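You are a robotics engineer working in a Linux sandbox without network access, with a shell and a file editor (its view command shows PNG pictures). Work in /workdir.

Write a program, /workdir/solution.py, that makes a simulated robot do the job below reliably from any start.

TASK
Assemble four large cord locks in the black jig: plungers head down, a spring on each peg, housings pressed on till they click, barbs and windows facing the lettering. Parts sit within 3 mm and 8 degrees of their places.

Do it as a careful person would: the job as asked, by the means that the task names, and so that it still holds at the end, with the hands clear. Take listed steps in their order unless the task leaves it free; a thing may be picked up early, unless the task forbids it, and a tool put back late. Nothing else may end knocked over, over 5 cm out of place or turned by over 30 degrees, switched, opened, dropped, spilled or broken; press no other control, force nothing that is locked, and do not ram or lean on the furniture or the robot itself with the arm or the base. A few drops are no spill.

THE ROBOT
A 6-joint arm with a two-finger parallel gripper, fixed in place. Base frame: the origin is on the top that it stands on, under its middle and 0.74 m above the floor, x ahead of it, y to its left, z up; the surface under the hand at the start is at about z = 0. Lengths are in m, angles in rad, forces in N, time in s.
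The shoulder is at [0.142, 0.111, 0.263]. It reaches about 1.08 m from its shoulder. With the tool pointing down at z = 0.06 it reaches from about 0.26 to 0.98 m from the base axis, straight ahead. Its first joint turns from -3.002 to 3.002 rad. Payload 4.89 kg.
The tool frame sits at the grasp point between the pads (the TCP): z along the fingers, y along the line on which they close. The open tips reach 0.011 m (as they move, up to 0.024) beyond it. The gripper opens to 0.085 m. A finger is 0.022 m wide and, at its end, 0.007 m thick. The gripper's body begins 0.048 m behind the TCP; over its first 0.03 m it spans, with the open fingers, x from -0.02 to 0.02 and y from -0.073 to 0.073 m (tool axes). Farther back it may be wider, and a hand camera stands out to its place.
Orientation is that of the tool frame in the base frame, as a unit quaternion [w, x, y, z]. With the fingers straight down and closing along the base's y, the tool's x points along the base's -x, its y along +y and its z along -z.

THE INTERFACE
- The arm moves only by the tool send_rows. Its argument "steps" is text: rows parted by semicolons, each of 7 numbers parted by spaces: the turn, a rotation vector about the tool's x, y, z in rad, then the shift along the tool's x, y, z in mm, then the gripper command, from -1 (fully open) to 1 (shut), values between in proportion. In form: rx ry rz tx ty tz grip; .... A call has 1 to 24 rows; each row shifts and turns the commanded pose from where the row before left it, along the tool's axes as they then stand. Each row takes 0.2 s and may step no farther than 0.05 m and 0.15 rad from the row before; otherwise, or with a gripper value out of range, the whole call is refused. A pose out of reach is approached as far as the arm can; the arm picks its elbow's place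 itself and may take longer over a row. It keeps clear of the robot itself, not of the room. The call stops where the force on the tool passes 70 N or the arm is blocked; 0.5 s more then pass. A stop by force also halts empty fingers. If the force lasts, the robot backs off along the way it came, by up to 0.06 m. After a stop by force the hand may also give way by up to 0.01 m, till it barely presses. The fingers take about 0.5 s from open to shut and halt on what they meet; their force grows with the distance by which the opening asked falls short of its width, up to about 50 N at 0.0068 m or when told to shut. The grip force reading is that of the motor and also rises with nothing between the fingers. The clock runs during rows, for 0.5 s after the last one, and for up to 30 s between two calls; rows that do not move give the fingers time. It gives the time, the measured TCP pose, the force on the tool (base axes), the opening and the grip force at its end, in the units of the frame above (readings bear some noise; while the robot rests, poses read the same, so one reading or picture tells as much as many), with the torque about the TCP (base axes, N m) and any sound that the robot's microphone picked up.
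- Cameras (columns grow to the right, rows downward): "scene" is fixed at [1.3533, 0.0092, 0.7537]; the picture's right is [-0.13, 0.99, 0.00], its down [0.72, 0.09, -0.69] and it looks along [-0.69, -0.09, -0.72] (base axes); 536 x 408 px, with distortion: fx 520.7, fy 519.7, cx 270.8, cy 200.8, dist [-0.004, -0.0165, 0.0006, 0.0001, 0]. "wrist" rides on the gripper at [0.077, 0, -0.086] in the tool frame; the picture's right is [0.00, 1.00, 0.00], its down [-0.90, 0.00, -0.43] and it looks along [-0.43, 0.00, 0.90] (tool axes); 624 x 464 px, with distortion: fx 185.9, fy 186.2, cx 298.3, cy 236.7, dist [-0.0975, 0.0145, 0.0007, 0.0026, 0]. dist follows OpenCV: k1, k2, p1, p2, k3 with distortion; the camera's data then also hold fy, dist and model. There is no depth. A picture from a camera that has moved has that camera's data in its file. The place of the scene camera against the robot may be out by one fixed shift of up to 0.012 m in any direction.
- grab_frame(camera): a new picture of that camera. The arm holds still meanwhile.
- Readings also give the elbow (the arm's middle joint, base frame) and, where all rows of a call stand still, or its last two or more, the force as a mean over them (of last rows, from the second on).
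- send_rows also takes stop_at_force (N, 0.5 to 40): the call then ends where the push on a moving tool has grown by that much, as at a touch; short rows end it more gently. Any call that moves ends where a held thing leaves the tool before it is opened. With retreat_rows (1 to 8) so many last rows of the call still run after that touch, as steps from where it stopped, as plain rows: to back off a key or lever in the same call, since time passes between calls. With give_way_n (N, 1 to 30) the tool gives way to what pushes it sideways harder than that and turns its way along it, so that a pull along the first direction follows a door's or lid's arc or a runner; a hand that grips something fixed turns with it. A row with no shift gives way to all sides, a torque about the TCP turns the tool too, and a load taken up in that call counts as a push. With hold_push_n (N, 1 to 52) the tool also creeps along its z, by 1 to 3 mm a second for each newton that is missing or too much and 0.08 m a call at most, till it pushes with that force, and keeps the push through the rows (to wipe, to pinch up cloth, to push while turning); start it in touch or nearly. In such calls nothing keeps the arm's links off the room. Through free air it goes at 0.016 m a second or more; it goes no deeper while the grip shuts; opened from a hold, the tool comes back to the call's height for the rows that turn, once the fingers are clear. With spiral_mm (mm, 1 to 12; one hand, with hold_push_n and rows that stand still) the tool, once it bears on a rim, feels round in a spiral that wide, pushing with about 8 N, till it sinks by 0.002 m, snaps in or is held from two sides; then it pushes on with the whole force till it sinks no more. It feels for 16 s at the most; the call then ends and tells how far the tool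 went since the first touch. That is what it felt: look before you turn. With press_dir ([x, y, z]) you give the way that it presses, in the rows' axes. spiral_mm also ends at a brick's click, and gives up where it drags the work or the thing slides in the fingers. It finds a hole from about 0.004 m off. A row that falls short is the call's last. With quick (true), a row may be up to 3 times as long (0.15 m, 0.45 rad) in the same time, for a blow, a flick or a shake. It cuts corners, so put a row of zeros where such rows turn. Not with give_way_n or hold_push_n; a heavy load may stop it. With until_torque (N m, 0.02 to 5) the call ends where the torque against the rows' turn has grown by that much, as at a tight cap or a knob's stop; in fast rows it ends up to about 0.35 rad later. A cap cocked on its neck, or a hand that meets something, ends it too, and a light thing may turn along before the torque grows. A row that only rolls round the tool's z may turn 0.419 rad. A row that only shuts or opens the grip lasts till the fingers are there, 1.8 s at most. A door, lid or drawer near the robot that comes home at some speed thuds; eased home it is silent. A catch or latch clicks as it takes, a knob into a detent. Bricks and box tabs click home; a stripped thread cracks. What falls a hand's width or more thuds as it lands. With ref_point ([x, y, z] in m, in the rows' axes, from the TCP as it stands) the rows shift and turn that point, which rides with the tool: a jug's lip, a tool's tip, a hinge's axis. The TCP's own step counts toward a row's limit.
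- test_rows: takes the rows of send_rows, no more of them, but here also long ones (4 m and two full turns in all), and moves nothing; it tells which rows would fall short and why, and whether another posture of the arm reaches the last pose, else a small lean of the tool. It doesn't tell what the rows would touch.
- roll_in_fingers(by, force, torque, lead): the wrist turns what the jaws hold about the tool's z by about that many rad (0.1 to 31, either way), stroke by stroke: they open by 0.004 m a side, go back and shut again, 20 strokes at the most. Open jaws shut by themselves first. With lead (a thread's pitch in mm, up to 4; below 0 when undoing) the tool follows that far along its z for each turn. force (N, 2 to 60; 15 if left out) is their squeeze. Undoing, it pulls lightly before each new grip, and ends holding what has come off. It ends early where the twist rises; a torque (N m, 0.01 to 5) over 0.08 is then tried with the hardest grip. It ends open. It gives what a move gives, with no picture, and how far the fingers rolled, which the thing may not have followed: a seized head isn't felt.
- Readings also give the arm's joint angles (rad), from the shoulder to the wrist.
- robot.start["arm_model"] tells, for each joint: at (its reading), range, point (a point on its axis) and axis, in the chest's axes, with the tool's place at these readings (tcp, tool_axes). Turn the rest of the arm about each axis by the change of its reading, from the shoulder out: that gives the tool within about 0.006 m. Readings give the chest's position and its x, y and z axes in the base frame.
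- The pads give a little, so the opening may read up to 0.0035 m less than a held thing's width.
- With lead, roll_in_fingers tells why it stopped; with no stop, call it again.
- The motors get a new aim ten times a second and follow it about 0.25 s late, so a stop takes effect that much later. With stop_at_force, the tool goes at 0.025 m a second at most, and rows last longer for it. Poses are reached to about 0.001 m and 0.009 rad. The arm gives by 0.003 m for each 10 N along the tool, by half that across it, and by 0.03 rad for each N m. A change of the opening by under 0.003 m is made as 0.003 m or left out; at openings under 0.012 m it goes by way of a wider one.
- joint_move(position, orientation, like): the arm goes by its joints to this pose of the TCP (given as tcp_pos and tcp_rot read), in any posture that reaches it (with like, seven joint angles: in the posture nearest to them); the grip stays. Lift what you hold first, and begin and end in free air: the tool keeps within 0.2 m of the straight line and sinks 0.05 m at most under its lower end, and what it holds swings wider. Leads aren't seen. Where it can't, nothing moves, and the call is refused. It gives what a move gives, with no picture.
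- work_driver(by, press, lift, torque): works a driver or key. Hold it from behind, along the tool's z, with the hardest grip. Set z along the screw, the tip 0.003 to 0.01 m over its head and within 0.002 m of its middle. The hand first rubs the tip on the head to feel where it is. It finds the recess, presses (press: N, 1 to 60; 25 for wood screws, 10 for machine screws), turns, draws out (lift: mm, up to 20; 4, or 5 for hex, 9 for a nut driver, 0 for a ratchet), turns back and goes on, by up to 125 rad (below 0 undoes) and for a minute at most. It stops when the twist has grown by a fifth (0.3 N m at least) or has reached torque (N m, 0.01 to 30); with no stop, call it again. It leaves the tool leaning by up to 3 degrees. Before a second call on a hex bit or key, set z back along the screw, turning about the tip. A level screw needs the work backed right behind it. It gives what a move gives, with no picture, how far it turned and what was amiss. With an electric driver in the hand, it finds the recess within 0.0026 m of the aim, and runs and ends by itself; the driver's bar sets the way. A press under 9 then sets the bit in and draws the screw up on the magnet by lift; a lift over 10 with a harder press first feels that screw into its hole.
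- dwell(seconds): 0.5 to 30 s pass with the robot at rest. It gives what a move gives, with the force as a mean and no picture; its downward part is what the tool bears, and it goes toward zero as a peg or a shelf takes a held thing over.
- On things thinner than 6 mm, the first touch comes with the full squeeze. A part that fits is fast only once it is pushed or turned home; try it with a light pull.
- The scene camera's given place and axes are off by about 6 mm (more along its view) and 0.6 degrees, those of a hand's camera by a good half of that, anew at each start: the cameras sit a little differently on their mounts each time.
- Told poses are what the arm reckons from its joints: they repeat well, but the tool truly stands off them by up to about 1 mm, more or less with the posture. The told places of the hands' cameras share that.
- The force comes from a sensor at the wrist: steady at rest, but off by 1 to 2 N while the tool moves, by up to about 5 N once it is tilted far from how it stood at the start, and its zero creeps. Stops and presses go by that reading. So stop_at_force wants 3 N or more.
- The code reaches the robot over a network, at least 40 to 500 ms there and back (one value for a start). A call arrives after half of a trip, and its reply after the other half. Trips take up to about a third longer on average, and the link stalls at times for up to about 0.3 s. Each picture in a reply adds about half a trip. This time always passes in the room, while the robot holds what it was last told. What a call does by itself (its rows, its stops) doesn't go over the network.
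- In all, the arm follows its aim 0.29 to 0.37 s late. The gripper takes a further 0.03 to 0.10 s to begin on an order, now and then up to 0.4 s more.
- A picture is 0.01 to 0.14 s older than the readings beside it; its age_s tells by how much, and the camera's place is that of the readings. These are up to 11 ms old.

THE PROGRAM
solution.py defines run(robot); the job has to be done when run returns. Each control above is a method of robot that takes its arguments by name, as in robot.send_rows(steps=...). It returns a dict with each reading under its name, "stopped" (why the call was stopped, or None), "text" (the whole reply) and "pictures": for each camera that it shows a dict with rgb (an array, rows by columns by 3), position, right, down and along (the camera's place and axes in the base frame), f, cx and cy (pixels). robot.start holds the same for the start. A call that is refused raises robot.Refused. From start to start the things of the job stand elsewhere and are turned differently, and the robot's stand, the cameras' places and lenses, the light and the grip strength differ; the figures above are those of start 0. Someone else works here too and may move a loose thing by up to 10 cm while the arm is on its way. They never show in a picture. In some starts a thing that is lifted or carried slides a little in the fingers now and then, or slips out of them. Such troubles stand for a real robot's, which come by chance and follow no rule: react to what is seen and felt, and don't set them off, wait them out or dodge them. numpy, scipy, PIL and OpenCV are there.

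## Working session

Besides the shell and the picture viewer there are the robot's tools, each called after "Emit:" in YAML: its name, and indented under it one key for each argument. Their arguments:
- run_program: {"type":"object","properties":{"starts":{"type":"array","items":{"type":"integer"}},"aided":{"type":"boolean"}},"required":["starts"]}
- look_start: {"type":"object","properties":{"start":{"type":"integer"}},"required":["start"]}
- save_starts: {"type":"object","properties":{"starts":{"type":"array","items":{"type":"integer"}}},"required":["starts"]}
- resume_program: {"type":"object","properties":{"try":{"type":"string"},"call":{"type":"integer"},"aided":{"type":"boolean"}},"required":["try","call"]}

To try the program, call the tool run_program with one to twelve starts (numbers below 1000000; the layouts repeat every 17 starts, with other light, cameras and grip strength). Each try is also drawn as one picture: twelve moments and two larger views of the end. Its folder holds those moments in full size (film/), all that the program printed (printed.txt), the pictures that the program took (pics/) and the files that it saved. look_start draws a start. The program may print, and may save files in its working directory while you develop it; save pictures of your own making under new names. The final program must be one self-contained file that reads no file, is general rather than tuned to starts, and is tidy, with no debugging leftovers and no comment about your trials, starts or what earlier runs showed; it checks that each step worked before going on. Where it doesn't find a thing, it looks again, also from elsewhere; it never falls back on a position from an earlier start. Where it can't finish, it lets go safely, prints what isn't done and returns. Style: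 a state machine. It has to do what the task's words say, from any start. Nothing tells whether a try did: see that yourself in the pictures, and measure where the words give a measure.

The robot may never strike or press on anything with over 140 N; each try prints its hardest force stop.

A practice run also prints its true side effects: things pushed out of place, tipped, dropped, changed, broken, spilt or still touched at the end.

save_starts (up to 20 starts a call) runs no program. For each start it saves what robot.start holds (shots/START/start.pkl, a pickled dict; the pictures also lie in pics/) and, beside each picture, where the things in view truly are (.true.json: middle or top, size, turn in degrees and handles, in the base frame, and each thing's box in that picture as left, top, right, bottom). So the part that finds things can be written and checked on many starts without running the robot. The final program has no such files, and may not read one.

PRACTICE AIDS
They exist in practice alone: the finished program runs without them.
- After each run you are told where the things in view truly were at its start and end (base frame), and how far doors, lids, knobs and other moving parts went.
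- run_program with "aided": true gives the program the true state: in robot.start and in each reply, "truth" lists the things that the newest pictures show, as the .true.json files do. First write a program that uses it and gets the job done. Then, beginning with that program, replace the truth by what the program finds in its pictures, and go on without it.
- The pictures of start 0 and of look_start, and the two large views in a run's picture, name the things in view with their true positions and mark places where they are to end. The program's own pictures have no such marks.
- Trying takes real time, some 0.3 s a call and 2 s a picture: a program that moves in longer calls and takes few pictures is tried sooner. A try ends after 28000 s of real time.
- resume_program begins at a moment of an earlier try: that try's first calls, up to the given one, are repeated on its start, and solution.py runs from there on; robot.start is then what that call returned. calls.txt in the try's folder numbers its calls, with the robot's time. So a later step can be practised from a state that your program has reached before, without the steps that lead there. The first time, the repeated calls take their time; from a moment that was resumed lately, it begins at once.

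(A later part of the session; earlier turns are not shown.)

```bash
cd /workdir; cat src/e_*.py src/f_*.py
```

```text
# ---------------------------------------------------------------- fitting shapes to pictures

@dataclass
class Edges:
    """Outline points of a shape in one view, with how far outward the picture has each edge."""
    points: np.ndarray
    outward: np.ndarray
    offset: np.ndarray
    pixel: np.ndarray
    weight: np.ndarray


def find_edges(view, shape, pose, reach, boxes=()):
    """Searches across the shape's outline, so far to either side, for the step in the picture."""
    points, outward = shape.outline(carry(inverse(pose), view.eye))
    points, outward = carry(pose, points), outward @ pose[:3, :3].T
    uv = view.project(points)
    keep = view.framed(uv, 5) & ~view.hidden(points + 0.5 * MM * outward, boxes)
    points, outward, uv = points[keep], outward[keep], uv[keep]
    if not keep.any():
        return Edges(points, outward, *np.zeros((3, 0)))
    sight = unit(points - view.eye)
    along = unit(view.project(points + 0.2 * MM * np.cross(sight, outward)) - uv)
    stride = view.project(points + 0.2 * MM * outward) - uv
    stride -= (stride * along).sum(1, keepdims=True) * along
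    pixel = 0.2 * MM / np.linalg.norm(stride, axis=1)
    span = np.maximum(reach / pixel, 1.5)
    count = int(2 * min(span.max(), 30)) + 7
    steps = np.arange(-count, count + 1) * 0.5
    line = uv[:, None] + steps[:, None] * unit(stride)[:, None]
    profile = sum(sample(view.channel(shape.channel), line + side * along[:, None]) for side in (-0.8, 0, 0.8)) / 3
    drop = -ndimage.gaussian_filter1d(profile, 1.6, axis=1, order=1, mode="nearest") * 6
    peak = (drop >= np.roll(drop, 1, 1)) & (drop >= np.roll(drop, -1, 1)) & (np.abs(steps) <= span[:, None] + 0.5)
    peak[:, [0, -1]] = False
    merit = np.where(peak, np.sqrt(np.maximum(drop, 0)) * np.exp(-0.5 * (steps / span[:, None]) ** 2), 0)
    best, rows = np.clip(merit.argmax(1), 1, 2 * count - 1), np.arange(len(points))
    left, top, right = (drop[rows, best + k] for k in (-1, 0, 1))
    place = steps[best] + 0.5 * np.clip(0.5 * (right - left) / np.maximum(2 * top - left - right, 1e-6), -1, 1)
    weight = ramp(top, 0.5 * shape.contrast, 2 * shape.contrast) * (merit.max(1) > 0)
    return Edges(points, outward, place * pixel, pixel, weight)


def edge_equations(edges, pivot, slack):
    """Weighted rows of a least-squares problem for a nudge about the pivot."""
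    noise = np.hypot(0.5 * edges.pixel, 0.15 * MM)
    weight = np.sqrt(edges.weight / (1 + (edges.offset / np.maximum(slack, 1.2 * noise)) ** 2) ** 1.5) / noise
    rows = np.c_[edges.outward, np.cross(edges.points - pivot, edges.outward)]
    return rows * weight[:, None], edges.offset * weight


def agreement(found):
    """The share of outline points that have an edge where the shape puts them."""
    hits = np.concatenate([np.minimum(2 * e.weight, 1) * np.exp(-0.5 * (e.offset / np.hypot(0.7 * e.pixel, 0.3 * MM)) ** 2)
                           for e in found])
    return float(hits.sum() / (len(hits) + 3))


def fit_pose(shape, pose, views, spread, reaches=(3, 2, 1.5, 1, 1, 1), boxes=(), anchor=None, axes=np.eye(3)):
    """Moves a shape onto its edges. It may stray from the anchor by about the spread: three shifts, three turns."""
    anchor = pose if anchor is None else anchor
    prior = np.kron(np.eye(2), axes.T) / np.asarray(spread)[:, None]
    for reach in np.array(reaches) * MM:
        found = [find_edges(view, shape, pose, reach, boxes) for view in views]
        rows, values = zip(*(edge_equations(edges, pose[:3, 3], reach / 2.5) for edges in found))
        step = np.linalg.lstsq(np.vstack([*rows, 3 * prior]), np.concatenate([*values, 3 * prior @ gap(pose, anchor)]),
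                               rcond=None)[0]
        pose = nudge(pose, step)
    return Thing(shape, pose, agreement([find_edges(view, shape, pose, 1.5 * MM, boxes) for view in views]))


def mark_contrasts(mark, pose, views, boxes):
    """The mark's contrast in each view that shows its place."""
    contrasts = []
    for view in views:
        if mark.shows_from(unit(carry(inverse(pose), view.eye))):
            bright, dark = (view.look_up("light", carry(pose, points), boxes) for points in (mark.bright, mark.dark))
            contrasts.append(np.log(bright + 0.05).mean() - np.log(dark + 0.05).mean())
    return [contrast for contrast in contrasts if np.isfinite(contrast)]


def read_marks(part, views, boxes):
    """Flips a part's pose the way that its marks tell. Gives the lead of that way over the next best."""
    votes = []
    for flip in part.shape.flips:
        votes.append(sum(np.clip((contrast - mark.threshold) / mark.scale, -1, 2) for mark in part.shape.marks
                         for contrast in mark_contrasts(mark, part.pose @ flip, views, boxes)))
    part.pose = part.pose @ part.shape.flips[int(np.argmax(votes))]
    return np.diff(np.sort(votes))[-1]


def spread_of(sideways, upward, leaning, turning):
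    return np.array([sideways * MM, sideways * MM, upward * MM, leaning * DEG, leaning * DEG, turning * DEG])


def calibrate(mount, things, views, reaches):
    """Fits the camera's place on the hand together with the poses of things, given as [shape, pose, spread]."""
    anchors = [pose for _, pose, _ in things]
    size = 6 * len(things) + 6
    for reach in np.array(reaches) * MM:
        stiffness = 1 / np.r_[[4 * MM] * 3, [0.4 * DEG] * 3]
        matrix = [np.c_[np.zeros((6, size - 6)), np.diag(stiffness)]]
        values = [stiffness * gap(mount.offset, np.eye(4))]
        for index, (shape, pose, spread) in enumerate(things):
            matrix.append(np.zeros((6, size)))
            matrix[-1][:, 6 * index:6 * index + 6] = np.diag(3 / spread)
            values.append(3 / spread * gap(pose, anchors[index]))
            for view in views:
                edges = find_edges(view, shape, pose, reach)
                rows, offsets = edge_equations(edges, pose[:3, 3], reach / 2.5)
                matrix.append(np.zeros((len(rows), size)))
                matrix[-1][:, 6 * index:6 * index + 6] = rows
                matrix[-1][:, -6:] = -edge_equations(edges, view.eye, reach / 2.5)[0] @ np.kron(np.eye(2), view.pose[:3, :3])
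                values.append(offsets)
        step = np.linalg.lstsq(np.vstack(matrix), np.concatenate(values), rcond=None)[0]
        for index, thing in enumerate(things):
            thing[1] = nudge(thing[1], step[6 * index:6 * index + 6])
        mount.correct(step[-6:])


# ---------------------------------------------------------------- finding things on the table

def mosaic(views, channel, points, boxes=()):
    """The least and the mean value that the views have for these points; nan where none sees them."""
    values = np.array([np.full(points.shape[:-1], np.nan)] + [view.look_up(channel, points, boxes) for view in views])
    count = np.isfinite(values).sum(0)
    return np.fmin.reduce(values), np.nansum(values, 0) / np.where(count, count, np.nan)


def find_bars(block, plan, views, yaws, count=1):
    """The places on the plan that a long block's colour fills best, each with how well."""
    image = ramp(np.nan_to_num(mosaic(views, block.channel, plan.at(block.size[2] - 2 * MM))[1]), *block.tone)
    if block.channel == "wood":
        image *= ramp(np.nan_to_num(mosaic(views, "white", plan.at(block.size[2]))[1]), 0.5, 0.3)
        image *= ramp(np.nan_to_num(mosaic(views, "wood", plan.at(block.size[2]))[1]), 1.2, 0.9)
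    length, width = block.size[:2]
    scores = []
    for yaw in yaws:
        inner = plan.bar_mean(image, yaw, length, width)
        sides = (plan.bar_mean(image, yaw, length, width + 0.024) * (width + 0.024) - inner * width) / 0.024
        ends = (plan.bar_mean(image, yaw, length + 0.06, width) * (length + 0.06) - inner * length) / 0.06
        scores.append(inner - 0.7 * sides - 0.3 * ends)
    best, which = np.max(scores, 0), np.argmax(scores, 0)
    found = []
    for _ in range(count):
        cell = np.unravel_index(best.argmax(), best.shape)
        pose = on_table(*plan.points[cell][:2], yaws[which[cell]])
        found.append((best[cell], pose))
        best[Box(pose, (-length, -width, -1), (length, width, 1)).distance(plan.points) < 0] = 0
    return found


def fit_block(block, pose, views, boxes=()):
    return fit_pose(block, pose, views, spread_of(10, 0.1, 0.05, 5), (6, 4, 3, 2, 1.5, 1.5), boxes)


def measure_wooden_rack(pose, views, boxes):
    """The two wooden racks differ in length."""
    pose = fit_block(PLUNGER_RACK, pose, views, boxes).pose
    strips = lattice((-0.14, -0.01, 0.011), (0.14, 0.01, 0.011), 1 * MM)[:, [0, -1], 0]
    wood = np.nan_to_num(mosaic(views, "wood", carry(pose, strips))[1]).max(1)
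    runs, _ = ndimage.label(ndimage.median_filter(wood, 9) > 0.55 * np.median(wood[60:-60]))
    along = strips[runs == np.bincount(runs[60:-60]).argmax(), 0, 0]
    block = HOUSING_RACK if np.ptp(along) > 0.197 else PLUNGER_RACK
    return fit_block(block, pose @ shift(along.mean()), views, boxes)


def find_racks(plan, views, boxes):
    yaws = np.arange(0, 180, 3) * DEG
    red = [fit_block(SPRING_RACK, pose, views, boxes) for score, pose in find_bars(SPRING_RACK, plan, views, yaws) if score > 0.4]
    return red + [measure_wooden_rack(pose, views, boxes)
                  for score, pose in find_bars(PLUNGER_RACK, plan, views, yaws, count=2) if score > 0.2]


def covered_table(plan, views):
    """The cells where no view shows bare table."""
    foreign = np.nan_to_num(mosaic(views, "foreign", plan.at(0))[0], nan=2.0)
    return cv2.medianBlur(foreign.astype(np.float32), 3) > 0.9


def broad(mask, plan, radius):
    """Those patches of a mask that a disc fits into, small gaps aside."""
    mask = cv2.morphologyEx(mask.astype(np.uint8), cv2.MORPH_CLOSE, plan.disc(4 * MM))
    return cv2.morphologyEx(mask, cv2.MORPH_OPEN, plan.disc(radius)) > 0


def find_leaflet(plan, views, near):
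    """Boxes for the leaning board and the wall behind it; its foot is the edge of a broad pale patch near a point."""
    pale = broad(np.nan_to_num(mosaic(views, "white", plan.at(0))[0]) > 0.35, plan, 12 * MM)
    feet = []
    for contour in cv2.findContours(pale.astype(np.uint8), cv2.RETR_EXTERNAL, cv2.CHAIN_APPROX_NONE)[0]:
        if cv2.contourArea(contour) * plan.pitch ** 2 > 0.015:
            rim = plan.points[contour[:, 0, 1], contour[:, 0, 0]]
            for yaw in np.arange(0, 360, 1) * DEG:
                pose = on_table(*near[:2], yaw)
                x, y, _ = carry(inverse(pose), rim).T
                foot = np.percentile(x, 5)
                on_foot = np.abs(x - foot) < 4 * MM
                if foot > 0.03 and np.median(x) - foot < 0.25:
                    feet.append((np.sum(on_foot) * np.exp(-foot / 0.2), pose @ shift(np.median(x[on_foot])), y[on_foot]))
    if not feet:
        return []
    _, pose, along = max(feet, key=lambda foot: foot[0])
    spare = 0.015 + max(0.42 - np.ptp(along), 0)
    return [Box(pose @ turn(-EY * 61 * DEG), (0, along.min() - spare, -0.1), (0.31, along.max() + spare, 0)),
            Box(pose, (0.19, -2, -1), (1, 2, 2))]


def find_clutter(plan, views, blocks, walls):
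    """Points that fill the space of unknown things, the cells that are bare, and the cells that bulky things take."""
    covered = covered_table(plan, views)
    unknown = covered & ~np.any([plan.footprint(block.points(), 5 * MM) for block in blocks], 0)
    bulky = broad(unknown, plan, 24 * MM)
    tall = bulky.copy()
    for wall in walls:
        tall &= ~plan.footprint(wall.corners(), 12 * MM)
    rim = tall & plan.grown(~tall, 4 * MM)
    sparse = np.zeros(plan.shape, bool)
    sparse[::4, ::4] = True
    points = [plan.at(0.012)[unknown & ~plan.grown(bulky, 6 * MM)], plan.at(0.085)[tall & sparse]]
    points += [plan.at(height)[rim][::2] for height in np.arange(0.013, 0.086, 0.012)]
    return np.concatenate(points), ~covered, bulky


def lettering_contrast(jig, views):
    """How much more writing the jig's -y side bears than its +y side."""
    texture = []
    for side in (-1, 1):
        face = carry(jig.pose, lattice((-0.06, side * JIG.size[1] / 2, 0.005), (0.06, side * JIG.size[1] / 2, 0.018), 0.7 * MM))
        facing = [view for view in views if side * unit(view.eye - jig.place) @ jig.pose[:3, 1] > 0.4]
        light = [view.look_up("light", face)[:, 0] for view in facing]
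        texture.append(max([np.nanmedian(np.nanstd(patch, 0)) for patch in light if np.isfinite(patch).mean() > 0.8], default=0.0))
    return texture[0] - texture[1]


def orientations(shape):
    """Ways that a part can stand or lie on a level top, and ways that it can lean on something."""
    yaws = np.arange(0, 360, 12) * DEG
    level = [turn(EZ * yaw) for yaw in yaws[:15]] + [turn(EZ * yaw) @ turn(EX * np.pi / 2) for yaw in yaws]
    spins = np.arange(0, 360 if shape is PLUNGER else 180, 22.5) * DEG
    leaning = [turn(EZ * yaw) @ turn(EX * (90 - lean) * DEG) @ turn(EY * spin)
               for lean, count in ((20, 8), (40, 12), (60, 16), (78, 18))
               for yaw in np.arange(count) * 2 * np.pi / count for spin in spins]
    return np.array(level)[:, :3, :3], np.array(leaning)[:, :3, :3]


class WhitePatch:
    """The space around a white speck, with how white the views see each place in it."""
    PITCH = 1.5 * MM

    def __init__(self, centre, ground, views, boxes, others):
        self.centre, self.ground, self.others = centre, ground, others
        self.views = sorted((view for view in views if np.isfinite(view.look_up("speck", centre[None], boxes)[0])),
                            key=lambda view: np.linalg.norm(view.eye - centre))[:6]
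        self.low = np.r_[centre[:2] - 48 * MM, ground - 6 * MM]
        self.grid = lattice(self.low, self.low + np.array([96, 96, 57]) * MM, self.PITCH)
        self.boxes = [box for box in boxes if box.distance(centre) < 0.09]
        least, mean = mosaic(self.views, "speck", self.grid, self.boxes)
        self.white = np.nan_to_num((least + mean) / 2, nan=0.25).astype(np.float32)
        for other in others:
            self.white[other.shape.solid(carry(inverse(other.pose), self.grid))] = 0.25
        self.white[self.grid[..., 2] < ground] = 0.25

    def guesses(self, shape, turns, count):
        """The poses in which the shape is white inside and not outside, the best few that differ."""
        column = self.white[:, :, 4:].max(2)
        near = np.linalg.norm(self.grid[:, :, 0, :2] - self.centre[:2], axis=-1) < 20 * MM
        cells = thinned(np.argwhere(near & (column > 0.5 * column[near].max())), 200)
        strides = np.array(self.white.strides) // self.white.itemsize
        flat, bases = self.white.ravel(), cells @ strides[:2]
        rated = []
        for axes in turns:
            height = self.ground + shape.resting_height(axes)
            core, shell = (np.rint((points @ axes.T + EZ * (height - self.low[2])) / self.PITCH).astype(int) @ strides
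                           for points in (shape.core, shape.shell))
            score = flat[bases[:, None] + core].mean(1) - flat[bases[:, None] + shell].mean(1)
            rated.append((score.max(), frame(axes, np.r_[self.grid[(*cells[score.argmax()], 0)][:2], height])))
        chosen = []
        for _, pose in sorted(rated, key=lambda entry: -entry[0])[:12 * count]:
            if all(np.linalg.norm(gap(pose @ flip, other)[3:]) > 25 * DEG for other in chosen for flip in shape.flips):
                chosen.append(pose)
        return chosen[:count]

    def overlap(self, thing):
        """How well the part's silhouettes and the white in the pictures cover each other."""
        both = either = 0.0
        to_part = inverse(thing.pose)
        for view in self.views[:4]:
            sight = unit(thing.place - view.eye)
            across = unit(np.cross(sight, EX))
            reach = np.linalg.norm(thing.shape.half) + 6 * MM
            window = lattice((-reach,) * 2, (reach,) * 2, reach / 18).reshape(-1, 2)
            points = thing.place + window[np.hypot(*window.T) < reach] @ [across, np.cross(sight, across)]
            white = view.look_up("speck", points)
            inside = thing.shape.covers(carry(to_part, view.eye), carry(to_part, points))
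            usable = np.isfinite(white) & ~view.hidden(points, self.boxes)
            for other in self.others:
                if np.linalg.norm(other.place - thing.place) < 0.06:
                    back = inverse(other.pose)
                    usable &= inside | ~other.shape.covers(carry(back, view.eye), carry(back, points))
            both += (white * inside)[usable].sum()
            either += np.maximum(white, inside)[usable].sum()
        return both / (either + 1)

    def best_part(self, shapes, leaning):
        """The part and pose that explain the patch best, with a merit between 0 and 1."""
        spread = spread_of(4, 2, 25, 25) if leaning else spread_of(4, 0.5, 1, 15)
        things = [fit_pose(shape, pose, self.views, spread, boxes=self.boxes) for shape in shapes
                  for pose in self.guesses(shape, orientations(shape)[leaning], 6 if leaning else 2)]
        for thing in things:
            thing.merit = np.sqrt(thing.agreement * self.overlap(thing)) - 0.04 * leaning
        return max(things, key=lambda thing: thing.merit)


def find_parts(plan, views, bench, thorough):
    """The white parts that lie loose on the plan. A thorough search also tries leaning poses."""
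    boxes, floor = bench.boxes(), np.zeros(plan.shape)
    for block in bench.blocks:
        floor[block.boxes()[0].distance(plan.at(1 * MM)) < 0] = block.shape.size[2]
    for view in views:
        view.mark_specks(bench.jig.boxes())
    white = np.zeros(plan.shape, np.float32)
    for height in np.array([3, 7, 13, 20]) * MM:
        level = np.nan_to_num(mosaic(views, "speck", plan.at(floor[..., None] + height), boxes)[0])
        white = np.maximum(white, level * (bench.bulk_distance(plan.points) > height + 5 * MM))
    white[np.linalg.norm(plan.points, axis=-1) < 0.29] = 0
    for wall in bench.walls:
        white[wall.distance(plan.points) < 0] = 0
    for thing in bench.fitted:
        white[plan.footprint(thing.points(), 6 * MM)] = 0
    white = cv2.GaussianBlur(white, (0, 0), 3.5 * MM / plan.pitch)
    found = []
    for _ in range(24):
        cell = np.unravel_index(white.argmax(), white.shape)
        if white[cell] < 0.2:
            break
        patches = [WhitePatch(plan.points[cell] + EZ * (ground + 0.012), ground, views, boxes, found + bench.fitted)
                   for ground in {0.0, floor[cell]}]
        white[np.linalg.norm(plan.points - plan.points[cell], axis=-1) < 14 * MM] = 0
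        things = [patch.best_part((PLUNGER, HOUSING), False) for patch in patches if patch.views]
        if thorough and all(thing.merit < 0.8 for thing in things):
            things += [patch.best_part((PLUNGER, HOUSING), True) for patch in patches if patch.views]
        thing = max(things, key=lambda thing: thing.merit, default=None)
        if thing and thing.merit > 0.35:
            found.append(thing)
            white[plan.footprint(thing.points(), 9 * MM)] = 0
    return found
```

```bash
cd /workdir; cat src/g_*.py src/h_*.py
```

```text
# ---------------------------------------------------------------- planning among the things

TRAVEL_HEIGHT = 0.065
STEEPEST_TOOL = 62 * DEG


@dataclass
class Grasp:
    """A way to hold a part: its pose in the tool frame, and from where the hand comes."""
    held: np.ndarray
    width: float
    away: np.ndarray
    cost: float
    opening: float = 0.0

    def tool(self, part_pose):
        return part_pose @ inverse(self.held)


def grasp_at(part, grip, side, pitch, across, depth):
    """The grip's point lies so far across the pads and so far behind their tips."""
    closing = side * part.pose[:3, :3] @ grip.axis
    down = unit(closing * closing[2] - EZ)
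    tool = (frame(np.c_[np.cross(closing, down), closing, down], carry(part.pose, grip.point))
            @ turn(EY * pitch) @ shift(-across, 0, depth - tip_reach(grip.width)))
    margin = min(depth, 11 * MM - abs(across))
    cost = grip.cost + 2.0 * grip.margin / margin + 0.02 * abs(across) / MM + 0.5 * slant(-tool[:3, 2])
    return Grasp(inverse(tool) @ part.pose, grip.width, -down, cost)


def straight_grasps(part):
    """The grasps from straight above by which an upright part goes into the jig."""
    grip = part.shape.grips[0]
    return [grasp_at(part, grip, side, 0.0, 0.0, grip.depths[0]) for side in (1, -1)]


def all_grasps(part):
    grasps = []
    for grip, side in product(part.shape.grips, (1, -1)):
        if abs(part.pose[2, :3] @ grip.axis) > 0.8:
            continue
        for pitch in np.array([0, 12, 25, 35, 45, 55, -12, -25, -35, -45, -55]) * DEG:
            for across, depth in product(np.array([0, 3, 5, 6.5, 8, 9.2, -3, -5, -6.5, -8, -9.2]) * MM, grip.depths):
                if 11 * MM - abs(across) >= grip.margin:
                    grasp = grasp_at(part, grip, side, pitch, across, depth)
                    if stands_clear(grasp.tool(part.pose), grip.width, 0.35 * MM):
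                        grasps.append(grasp)
    return grasps


def stands_clear(tool, opening, height):
    return slant(-tool[:3, 2]) < STEEPEST_TOOL and underside(tool, opening) > height


class Bench:
    """What is known to stand on the table, and the room that it leaves the arm."""

    def __init__(self, linkage):
        self.linkage = linkage
        self.jig = None
        self.racks, self.loose, self.fitted, self.walls = [], [], [], []
        self.clutter = self.spots = np.zeros((0, 3))
        self.bulk_map = None

    def bulk_distance(self, points):
        """How far these points lie from the nearest bulky thing."""
        plan, distances = self.bulk_map
        return sample(distances, plan.cells(points))

    @property
    def blocks(self):
        return [self.jig, *self.racks] if self.jig else []

    def boxes(self):
        return [box for block in self.blocks for box in block.boxes()]

    def cloud(self, without=()):
        things = [thing for thing in self.blocks + self.loose + self.fitted if thing not in without]
        return np.concatenate([self.clutter, *(thing.points() for thing in things)])

    def room(self, tool, opening, cloud):
        """The hand's least distance from the things, up to 30 mm; below zero where the arm cannot stand so."""
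        if not self.linkage.reaches(tool):
            return -1.0
        boxes, corners = hand_bulk(opening)
        centres, radii = self.linkage.spheres(tool)
        room = min(30 * MM, (centres[:, 2] - radii).min() - 0.035)
        for wall in self.walls:
            room = min(room, wall.distance(carry(tool, corners)).min() - 6 * MM, (wall.distance(centres) - radii).min() - 0.015)
        cloud = cloud[cloud[:, 2] > underside(tool, opening) - room]
        tall = cloud[cloud[:, 2] > 0.06]
        if len(tall):
            room = min(room, (np.linalg.norm(tall - centres[:, None], axis=-1) - radii[:, None]).min() - 0.01)
        local = (cloud - tool[:3, 3]) @ tool[:3, :3]
        local = local[((local > corners.min(0) - room) & (local < corners.max(0) + room)).all(1)]
        return min([room] + [box.distance(local).min() for box in boxes if len(local)])

    def route(self, start, goal, opening, overhang):
        """Waypoints up, across and down, as low as the things on the way allow; None if there is no such way."""
        cloud = self.cloud()
        for level in TRAVEL_HEIGHT + overhang + np.array([0, 0.02, 0.05, 0.09, 0.15, 0.24]):
            ends = [raised(pose, max(0.0, level - underside(pose, opening))) for pose in (start, goal)]
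            if all(underside(pose, opening) > TRAVEL_HEIGHT + overhang - 5 * MM and self.room(pose, opening, cloud) > 8 * MM
                   for pose in self.linkage.path(*ends)):
                return [*ends, goal]
        return None

    def viewpoint(self, target, eye, yaw, lowest):
        """A tool pose that shows the target from as near to the eye as can be, the camera turned towards yaw."""
        cloud, sight = self.cloud(), eye - target
        steps = lattice((-0.6,) * 3, (0.6,) * 3, 0.15).reshape(-1, 3)
        along = steps @ unit(sight)
        strays = np.hypot(np.linalg.norm(steps - np.outer(along, unit(sight)), axis=1), np.where(along > 0, 0.5, 2) * along)
        stances = list(product(np.arange(-150, 181, 30) * DEG, np.array([0, 12, 25, 38, -12, -25, -38]) * DEG))
        axes = np.array([(tool_pose((0, 0, 0), yaw + swing, tilt) @ CAMERA_IN_TOOL)[:3, :3] for swing, tilt in stances])
        eyes = eye + steps * np.linalg.norm(sight)
        x, y, z = np.einsum("ei,sij->jes", target - eyes, axes)
        shown = (np.abs(x) < 1.05 * z) & (y > -0.8 * z) & (y < 0.02 * z)
        costs = strays[:, None] + [0.06 * abs(swing) + 0.12 * abs(tilt) for swing, tilt in stances]
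        for e, s in np.argwhere(shown)[np.argsort(costs[shown])]:
            tool = frame(axes[s], eyes[e]) @ inverse(CAMERA_IN_TOOL)
            if (underside(tool, FULL_OPENING) > lowest and self.linkage.reaches(raised(tool, 0.06))
                    and self.room(tool, FULL_OPENING, cloud) > 14 * MM):
                return tool
        return None

    def approach_room(self, part, grasp, cloud):
        """Picks the opening for a grasp, and gives the room that the hand has on its way in."""
        tool = grasp.tool(part.pose)
        if not self.linkage.reaches(raised(tool, 0.08)):
            return -1.0
        rooms = {}
        closed = self.room(tool, grasp.width, cloud)
        for opening in grasp.width + np.array([12, 8, 5.5]) * MM:
            if closed > -3 * MM and underside(tool, opening) > 0.3 * MM:
                poses = [nudge(tool, np.r_[grasp.away * back, 0, 0, 0]) for back in (0, 0.012, 0.035)]
                rooms[opening] = min(closed, *(self.room(pose, opening, cloud) for pose in poses),
                                     1 * MM + self.room(tool, opening, part.points()))
        grasp.opening = max(rooms, key=rooms.get, default=0.0)
        return rooms.get(grasp.opening, -1.0)

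    def best_transfer(self, part, options, destination, least_room):
        """Of the options (cost, grasp, way to rest), the cheapest for which there is room at both ends."""
        cloud = self.cloud(without=[part])
        cloud = cloud[np.linalg.norm(cloud[:, :2] - part.place[:2], axis=1) < 0.3]
        best, least, refused = None, np.inf, 0
        for cost, grasp, rest in sorted(options, key=lambda option: option[0])[:1200]:
            if cost >= least or refused > 12:
                break
            room = self.approach_room(part, grasp, cloud)
            cost += 0.5 * max(0.0, 4 - room / MM)
            if room > least_room and cost < least:
                target = destination(grasp, rest)
                if target is None:
                    refused += 1
                else:
                    best, least = (grasp, target), cost
        return best

    def free_place(self, part, grasp, rest):
        """Where the held part can be set down in this attitude, with space all around it."""
        cloud = self.cloud(without=[part])
        distances = cKDTree(cloud[:, :2]).query(self.spots[:, :2])[0]
        costs = (np.linalg.norm(self.spots - part.place, axis=1) + 0.5 * np.linalg.norm(self.spots - self.jig.place, axis=1)
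                 + 8 * np.maximum(0.07 - distances, 0))
        roll = self.linkage.roll(grasp.tool(part.pose))
        for spot in self.spots[np.argsort(costs)[:25]]:
            targets = [on_table(*spot[:2], yaw) @ rest for yaw in np.arange(0, 360, 20) * DEG]
            for target in sorted(targets, key=lambda pose: abs(self.linkage.roll(grasp.tool(pose)) - roll / 2)):
                tool = grasp.tool(target)
                if all(self.room(raised(tool, height), grasp.opening, cloud) > 10 * MM for height in (0, 0.04, 0.09)):
                    return target
        return None

    def plan_set_down(self, part, rests, least_room):
        """A grasp and a free place that bring the part into one of these attitudes."""
        options = []
        for grasp, rest in product(all_grasps(part), rests):
            tool = grasp.tool(rest)
            if stands_clear(tool, grasp.width, -1.3 * MM) and stands_clear(tool, grasp.width + 12 * MM, -1.3 * MM):
                drop = max(0.0, 0.5 - underside(tool, grasp.width) / MM)
                options.append((grasp.cost + 0.25 * drop + 0.5 * slant(-tool[:3, 2]), grasp, rest))
        return self.best_transfer(part, options, lambda grasp, rest: self.free_place(part, grasp, rest), least_room)

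    def plan_fitting(self, part, grasps, seats):
        """A grasp by which the part can be brought to one of these poses in the jig."""
        cloud = self.cloud(without=[part])

        def seat_with_room(grasp, seat):
            tool = grasp.tool(seat)
            roomy = all(self.room(raised(tool, height), opening, cloud) > 0.4 * MM
                        for height, opening in ((0, grasp.width), (0, grasp.opening), (0.05, grasp.opening)))
            return seat if roomy else None

        options = [(grasp.cost + cost + 0.5 * slant(-grasp.tool(seat)[:3, 2]) + 0.02 * abs(self.linkage.roll(grasp.tool(seat))),
                    grasp, seat)
                   for grasp, (cost, seat) in product(grasps, seats) if slant(-grasp.tool(seat)[:3, 2]) < STEEPEST_TOOL]
        return self.best_transfer(part, options, seat_with_room, 1.5 * MM)


# ---------------------------------------------------------------- going about and looking

class Setback(Exception):
    """A step did not work as planned."""


class Scout:
    """Takes the hand across the table and keeps the bench up to date with what its camera shows."""

    def __init__(self, robot):
        self.arm = Arm(robot)
        self.bench = Bench(self.arm.linkage)
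        self.mount = Mount()
        self.area = np.eye(4)
        self.lowest = 0.13

    def travel(self, goal, overhang=0.0):
        arm, opening = self.arm, max(self.arm.opening, round(self.arm.width, 3))
        stops = self.bench.route(arm.aim, goal, opening, overhang)
        if stops is None:
            middle = tool_pose(carry(self.area, (-0.08, 0, 0.2)), heading(self.area))
            legs = [self.bench.route(*leg, opening, overhang) for leg in ((arm.aim, middle), (middle, goal))]
            if any(leg is None for leg in legs):
                raise Setback("no free way")
            stops = legs[0] + legs[1]
        if not arm.move(*stops, rest=2):
            raise Setback("stopped on the way")

    def snap(self):
        return View(self.arm.picture(), self.mount, self.arm.width)

    def look(self, target, sight, yaw):
        """A list with the view of the target from the end of the sight vector; empty if the camera cannot get there."""
        tool = self.bench.viewpoint(target, target + sight, yaw, self.lowest)
        if tool is None:
            return []
        if self.arm.opening != FULL_OPENING:
            self.arm.set_opening(FULL_OPENING)
        self.travel(tool)
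        return [self.snap()]

    def look_in_area(self, target, sight, yaw):
        return self.look(carry(self.area, target), self.area[:3, :3] @ sight, heading(self.area) + yaw * DEG)

    def handy_yaw(self, pose):
        """That direction along a thing in which the wrist is least wound up."""
        yaws = heading(pose), heading(pose) + np.pi
        return min(yaws, key=lambda yaw: abs(self.arm.linkage.roll(tool_pose(pose[:3, 3], yaw))))

    def spot_jig(self, guess):
        """Looks down on a guess from high up. True if the jig is there; the leaflet is then known as well."""
        self.area = on_table(*guess[:2, 3], self.handy_yaw(guess))
        self.lowest = 0.29
        views = [view for x in (-0.16, -0.02) for view in self.look_in_area((x + 0.1, 0, 0), (-0.1, 0, 0.40), 0)]
        yaws = heading(self.area) + np.arange(-12, 13, 2) * DEG
        score, pose = find_bars(JIG, Plan(self.area, (-0.2, -0.1), (0.2, 0.1), 2 * MM), views, yaws)[0]
        if score < 0.5:
            return False
        self.area = pose
        self.bench.jig = Thing(JIG, pose)
        self.bench.walls = find_leaflet(Plan(pose, (-0.5, -0.4), (0.5, 0.4), 3 * MM), views, pose[:3, 3])
        return True

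    def overview(self, wide):
        """Views that cover the table around the jig."""
        self.lowest, views = 0.125, []
        stations = (-0.38, -0.2, 0.0, 0.2, 0.38) if wide else (-0.29, -0.1, 0.09, 0.28)
        rows = (-0.27, -0.08, 0.08, 0.27) if wide else (-0.17, 0.0, 0.17)
        for index, x in enumerate(stations):
            for y in rows[::(-1) ** index]:
                if all(wall.distance(carry(self.area, (0, y, 0))) > 0.05 and wall.distance(carry(self.area, (0, y, 0.24))) > 0.13
                       for wall in self.bench.walls):
                    views += self.look_in_area((x, y, 0), (0, 0, 0.235), 0 if x < 0.15 else 150)
        return views

    def map_obstacles(self, views):
        """Finds the racks, the clutter and the free spots; from then on the hand may come low."""
        bench, plan = self.bench, Plan(self.area, (-0.48, -0.39), (0.48, 0.39), 3 * MM)
        bench.racks = find_racks(plan, views, bench.jig.boxes())
        bench.clutter, bare, bulky = find_clutter(plan, views, bench.blocks, bench.walls)
        bench.bulk_map = plan, (ndimage.distance_transform_edt(~bulky) * plan.pitch).astype(np.float32)
        spots = plan.points[::7, ::7][~plan.grown(~bare, 0.035)[::7, ::7]]
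        spots = spots[bench.bulk_distance(spots) > 0.08]
        bench.spots = spots[[bench.linkage.spare_reach(tool_pose(spot + EZ * 0.1, 0)) > 0.05 for spot in spots]]
        self.lowest = 0.034

    def map_table(self, views):
        self.map_obstacles(views)
        self.bench.loose = []
        self.note_parts(find_parts(self.bench.bulk_map[0], views, self.bench, thorough=False) + self.bench.fitted)

    def note_parts(self, parts):
        """Adds parts to the bench; what was taken for clutter at their places is explained by them."""
        bench = self.bench
        for part in parts:
            apart = cKDTree(part.points()[:, :2]).query(bench.clutter[:, :2], distance_upper_bound=0.02)[0] > 9 * MM
            bench.clutter = bench.clutter[apart | (bench.clutter[:, 2] > 0.0125)]
        bench.loose += [part for part in parts if part not in bench.fitted]

    def calibrate_on(self, views, reaches):
        """Fits the camera's place, together with the jig and the parts that rest level on the table."""
        bench = self.bench
        parts = [part for part in bench.loose if part.merit > 0.62 and part.place[2] < 0.016]
        rests = [min(part.shape.upright() + part.shape.flat(), key=lambda rest: np.linalg.norm(rest[2, :3] - part.pose[2, :3]))
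                 for part in parts]
        things = [[JIG, on_table(*bench.jig.place[:2], heading(bench.jig.pose)), spread_of(10, 0.2, 0.05, 5)]]
        things += [[part.shape, on_table(*part.place[:2], heading(part.pose)) @ rest, spread_of(3, 0.2, 1, 5)]
                   for part, rest in zip(parts, rests)]
        calibrate(self.mount, things, views, reaches)
        for thing, (_, pose, _) in zip([bench.jig, *parts], things):
            thing.pose = pose
        bench.jig.pose = on_table(*bench.jig.place[:2], heading(bench.jig.pose))

    def jig_views(self):
        """Close views of the jig from all around."""
        stances = [((0.06, 0, 0.02), (0.03, 0, 0.12), 150), ((0, 0, 0.02), (0, 0, 0.14), 90), ((0, 0, 0.012), (0, -0.09, 0.11), 90),
                   ((0.05, 0, 0.02), (-0.04, 0, 0.12), 0), ((-0.06, 0, 0.02), (-0.03, 0, 0.12), 0),
                   ((0, 0, 0.012), (0, 0.09, 0.11), -90), ((0, 0, 0.02), (0, 0, 0.14), -90)]
        return [view for stance in stances for view in self.look_in_area(*stance)]

    def views_around(self, pose, leans, distance=0.105):
        """Views of a place from directions that lean so many degrees along and across the thing there."""
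        yaw = self.handy_yaw(pose)
        sights = [turn(EZ * yaw)[:3, :3] @ (np.tan(along * DEG), np.tan(across * DEG), 1) for along, across in leans]
        return [view for sight in sights for view in self.look(pose[:3, 3], sight * distance, yaw)]

    def rescan(self, centre, views):
        """Finds the parts around a place anew."""
        bench = self.bench
        found = find_parts(Plan(on_table(*centre[:2], 0), (-0.075, -0.075), (0.075, 0.075), 2 * MM), views, bench, thorough=True)
        found = [part for part in found if np.linalg.norm((part.place - centre)[:2]) < 0.055]
        bench.loose = [part for part in bench.loose if part.shape is SPRING or np.linalg.norm((part.place - centre)[:2]) > 0.045
                       and all(np.linalg.norm(part.place - other.place) > 0.012 for other in found)]
        self.note_parts(found)
        return found

    def inspect(self, part):
        """Looks closely where a plunger or housing was seen. Gives it as it is now, with its sides told apart."""
        views, shape = [], part.shape
        for leans in shape.looks:
            views += self.views_around(part.pose, leans)
            found = [other for other in self.rescan(part.place, views) if other.shape is shape and other.merit > 0.55]
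            if not found:
                raise Setback(f"no {shape.name} where one was seen")
            part = min(found, key=lambda other: np.linalg.norm(other.place - part.place))
            if read_marks(part, views, self.bench.boxes()) > 1.2 or shape is PLUNGER and not is_upright(part):
                break
        return part

    def inspect_spring(self, spring):
        """Measures the rack again, and with it the pin that the spring stands on."""
        bench = self.bench
        rack = next(rack for rack in bench.racks if rack.shape is SPRING_RACK)
        views = self.views_around(spring.pose @ turn(EZ * np.pi / 2), [(0, -25), (0, 0), (0, 25)], distance=0.12)
        seen = fit_block(SPRING_RACK, rack.pose, views)
        if seen.agreement < 0.35 or np.linalg.norm(seen.place - rack.place) > 6 * MM:
            raise Setback("the spring rack is not where it was")
        for other in bench.loose:
            if other.shape is SPRING:
                other.pose = on_table(*seen.place[:2], heading(seen.pose)) @ inverse(rack.pose) @ other.pose
        rack.pose = on_table(*seen.place[:2], heading(seen.pose))
        return spring


def is_upright(part):
    return slant(part.pose[:3, 2]) < 6 * DEG
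```

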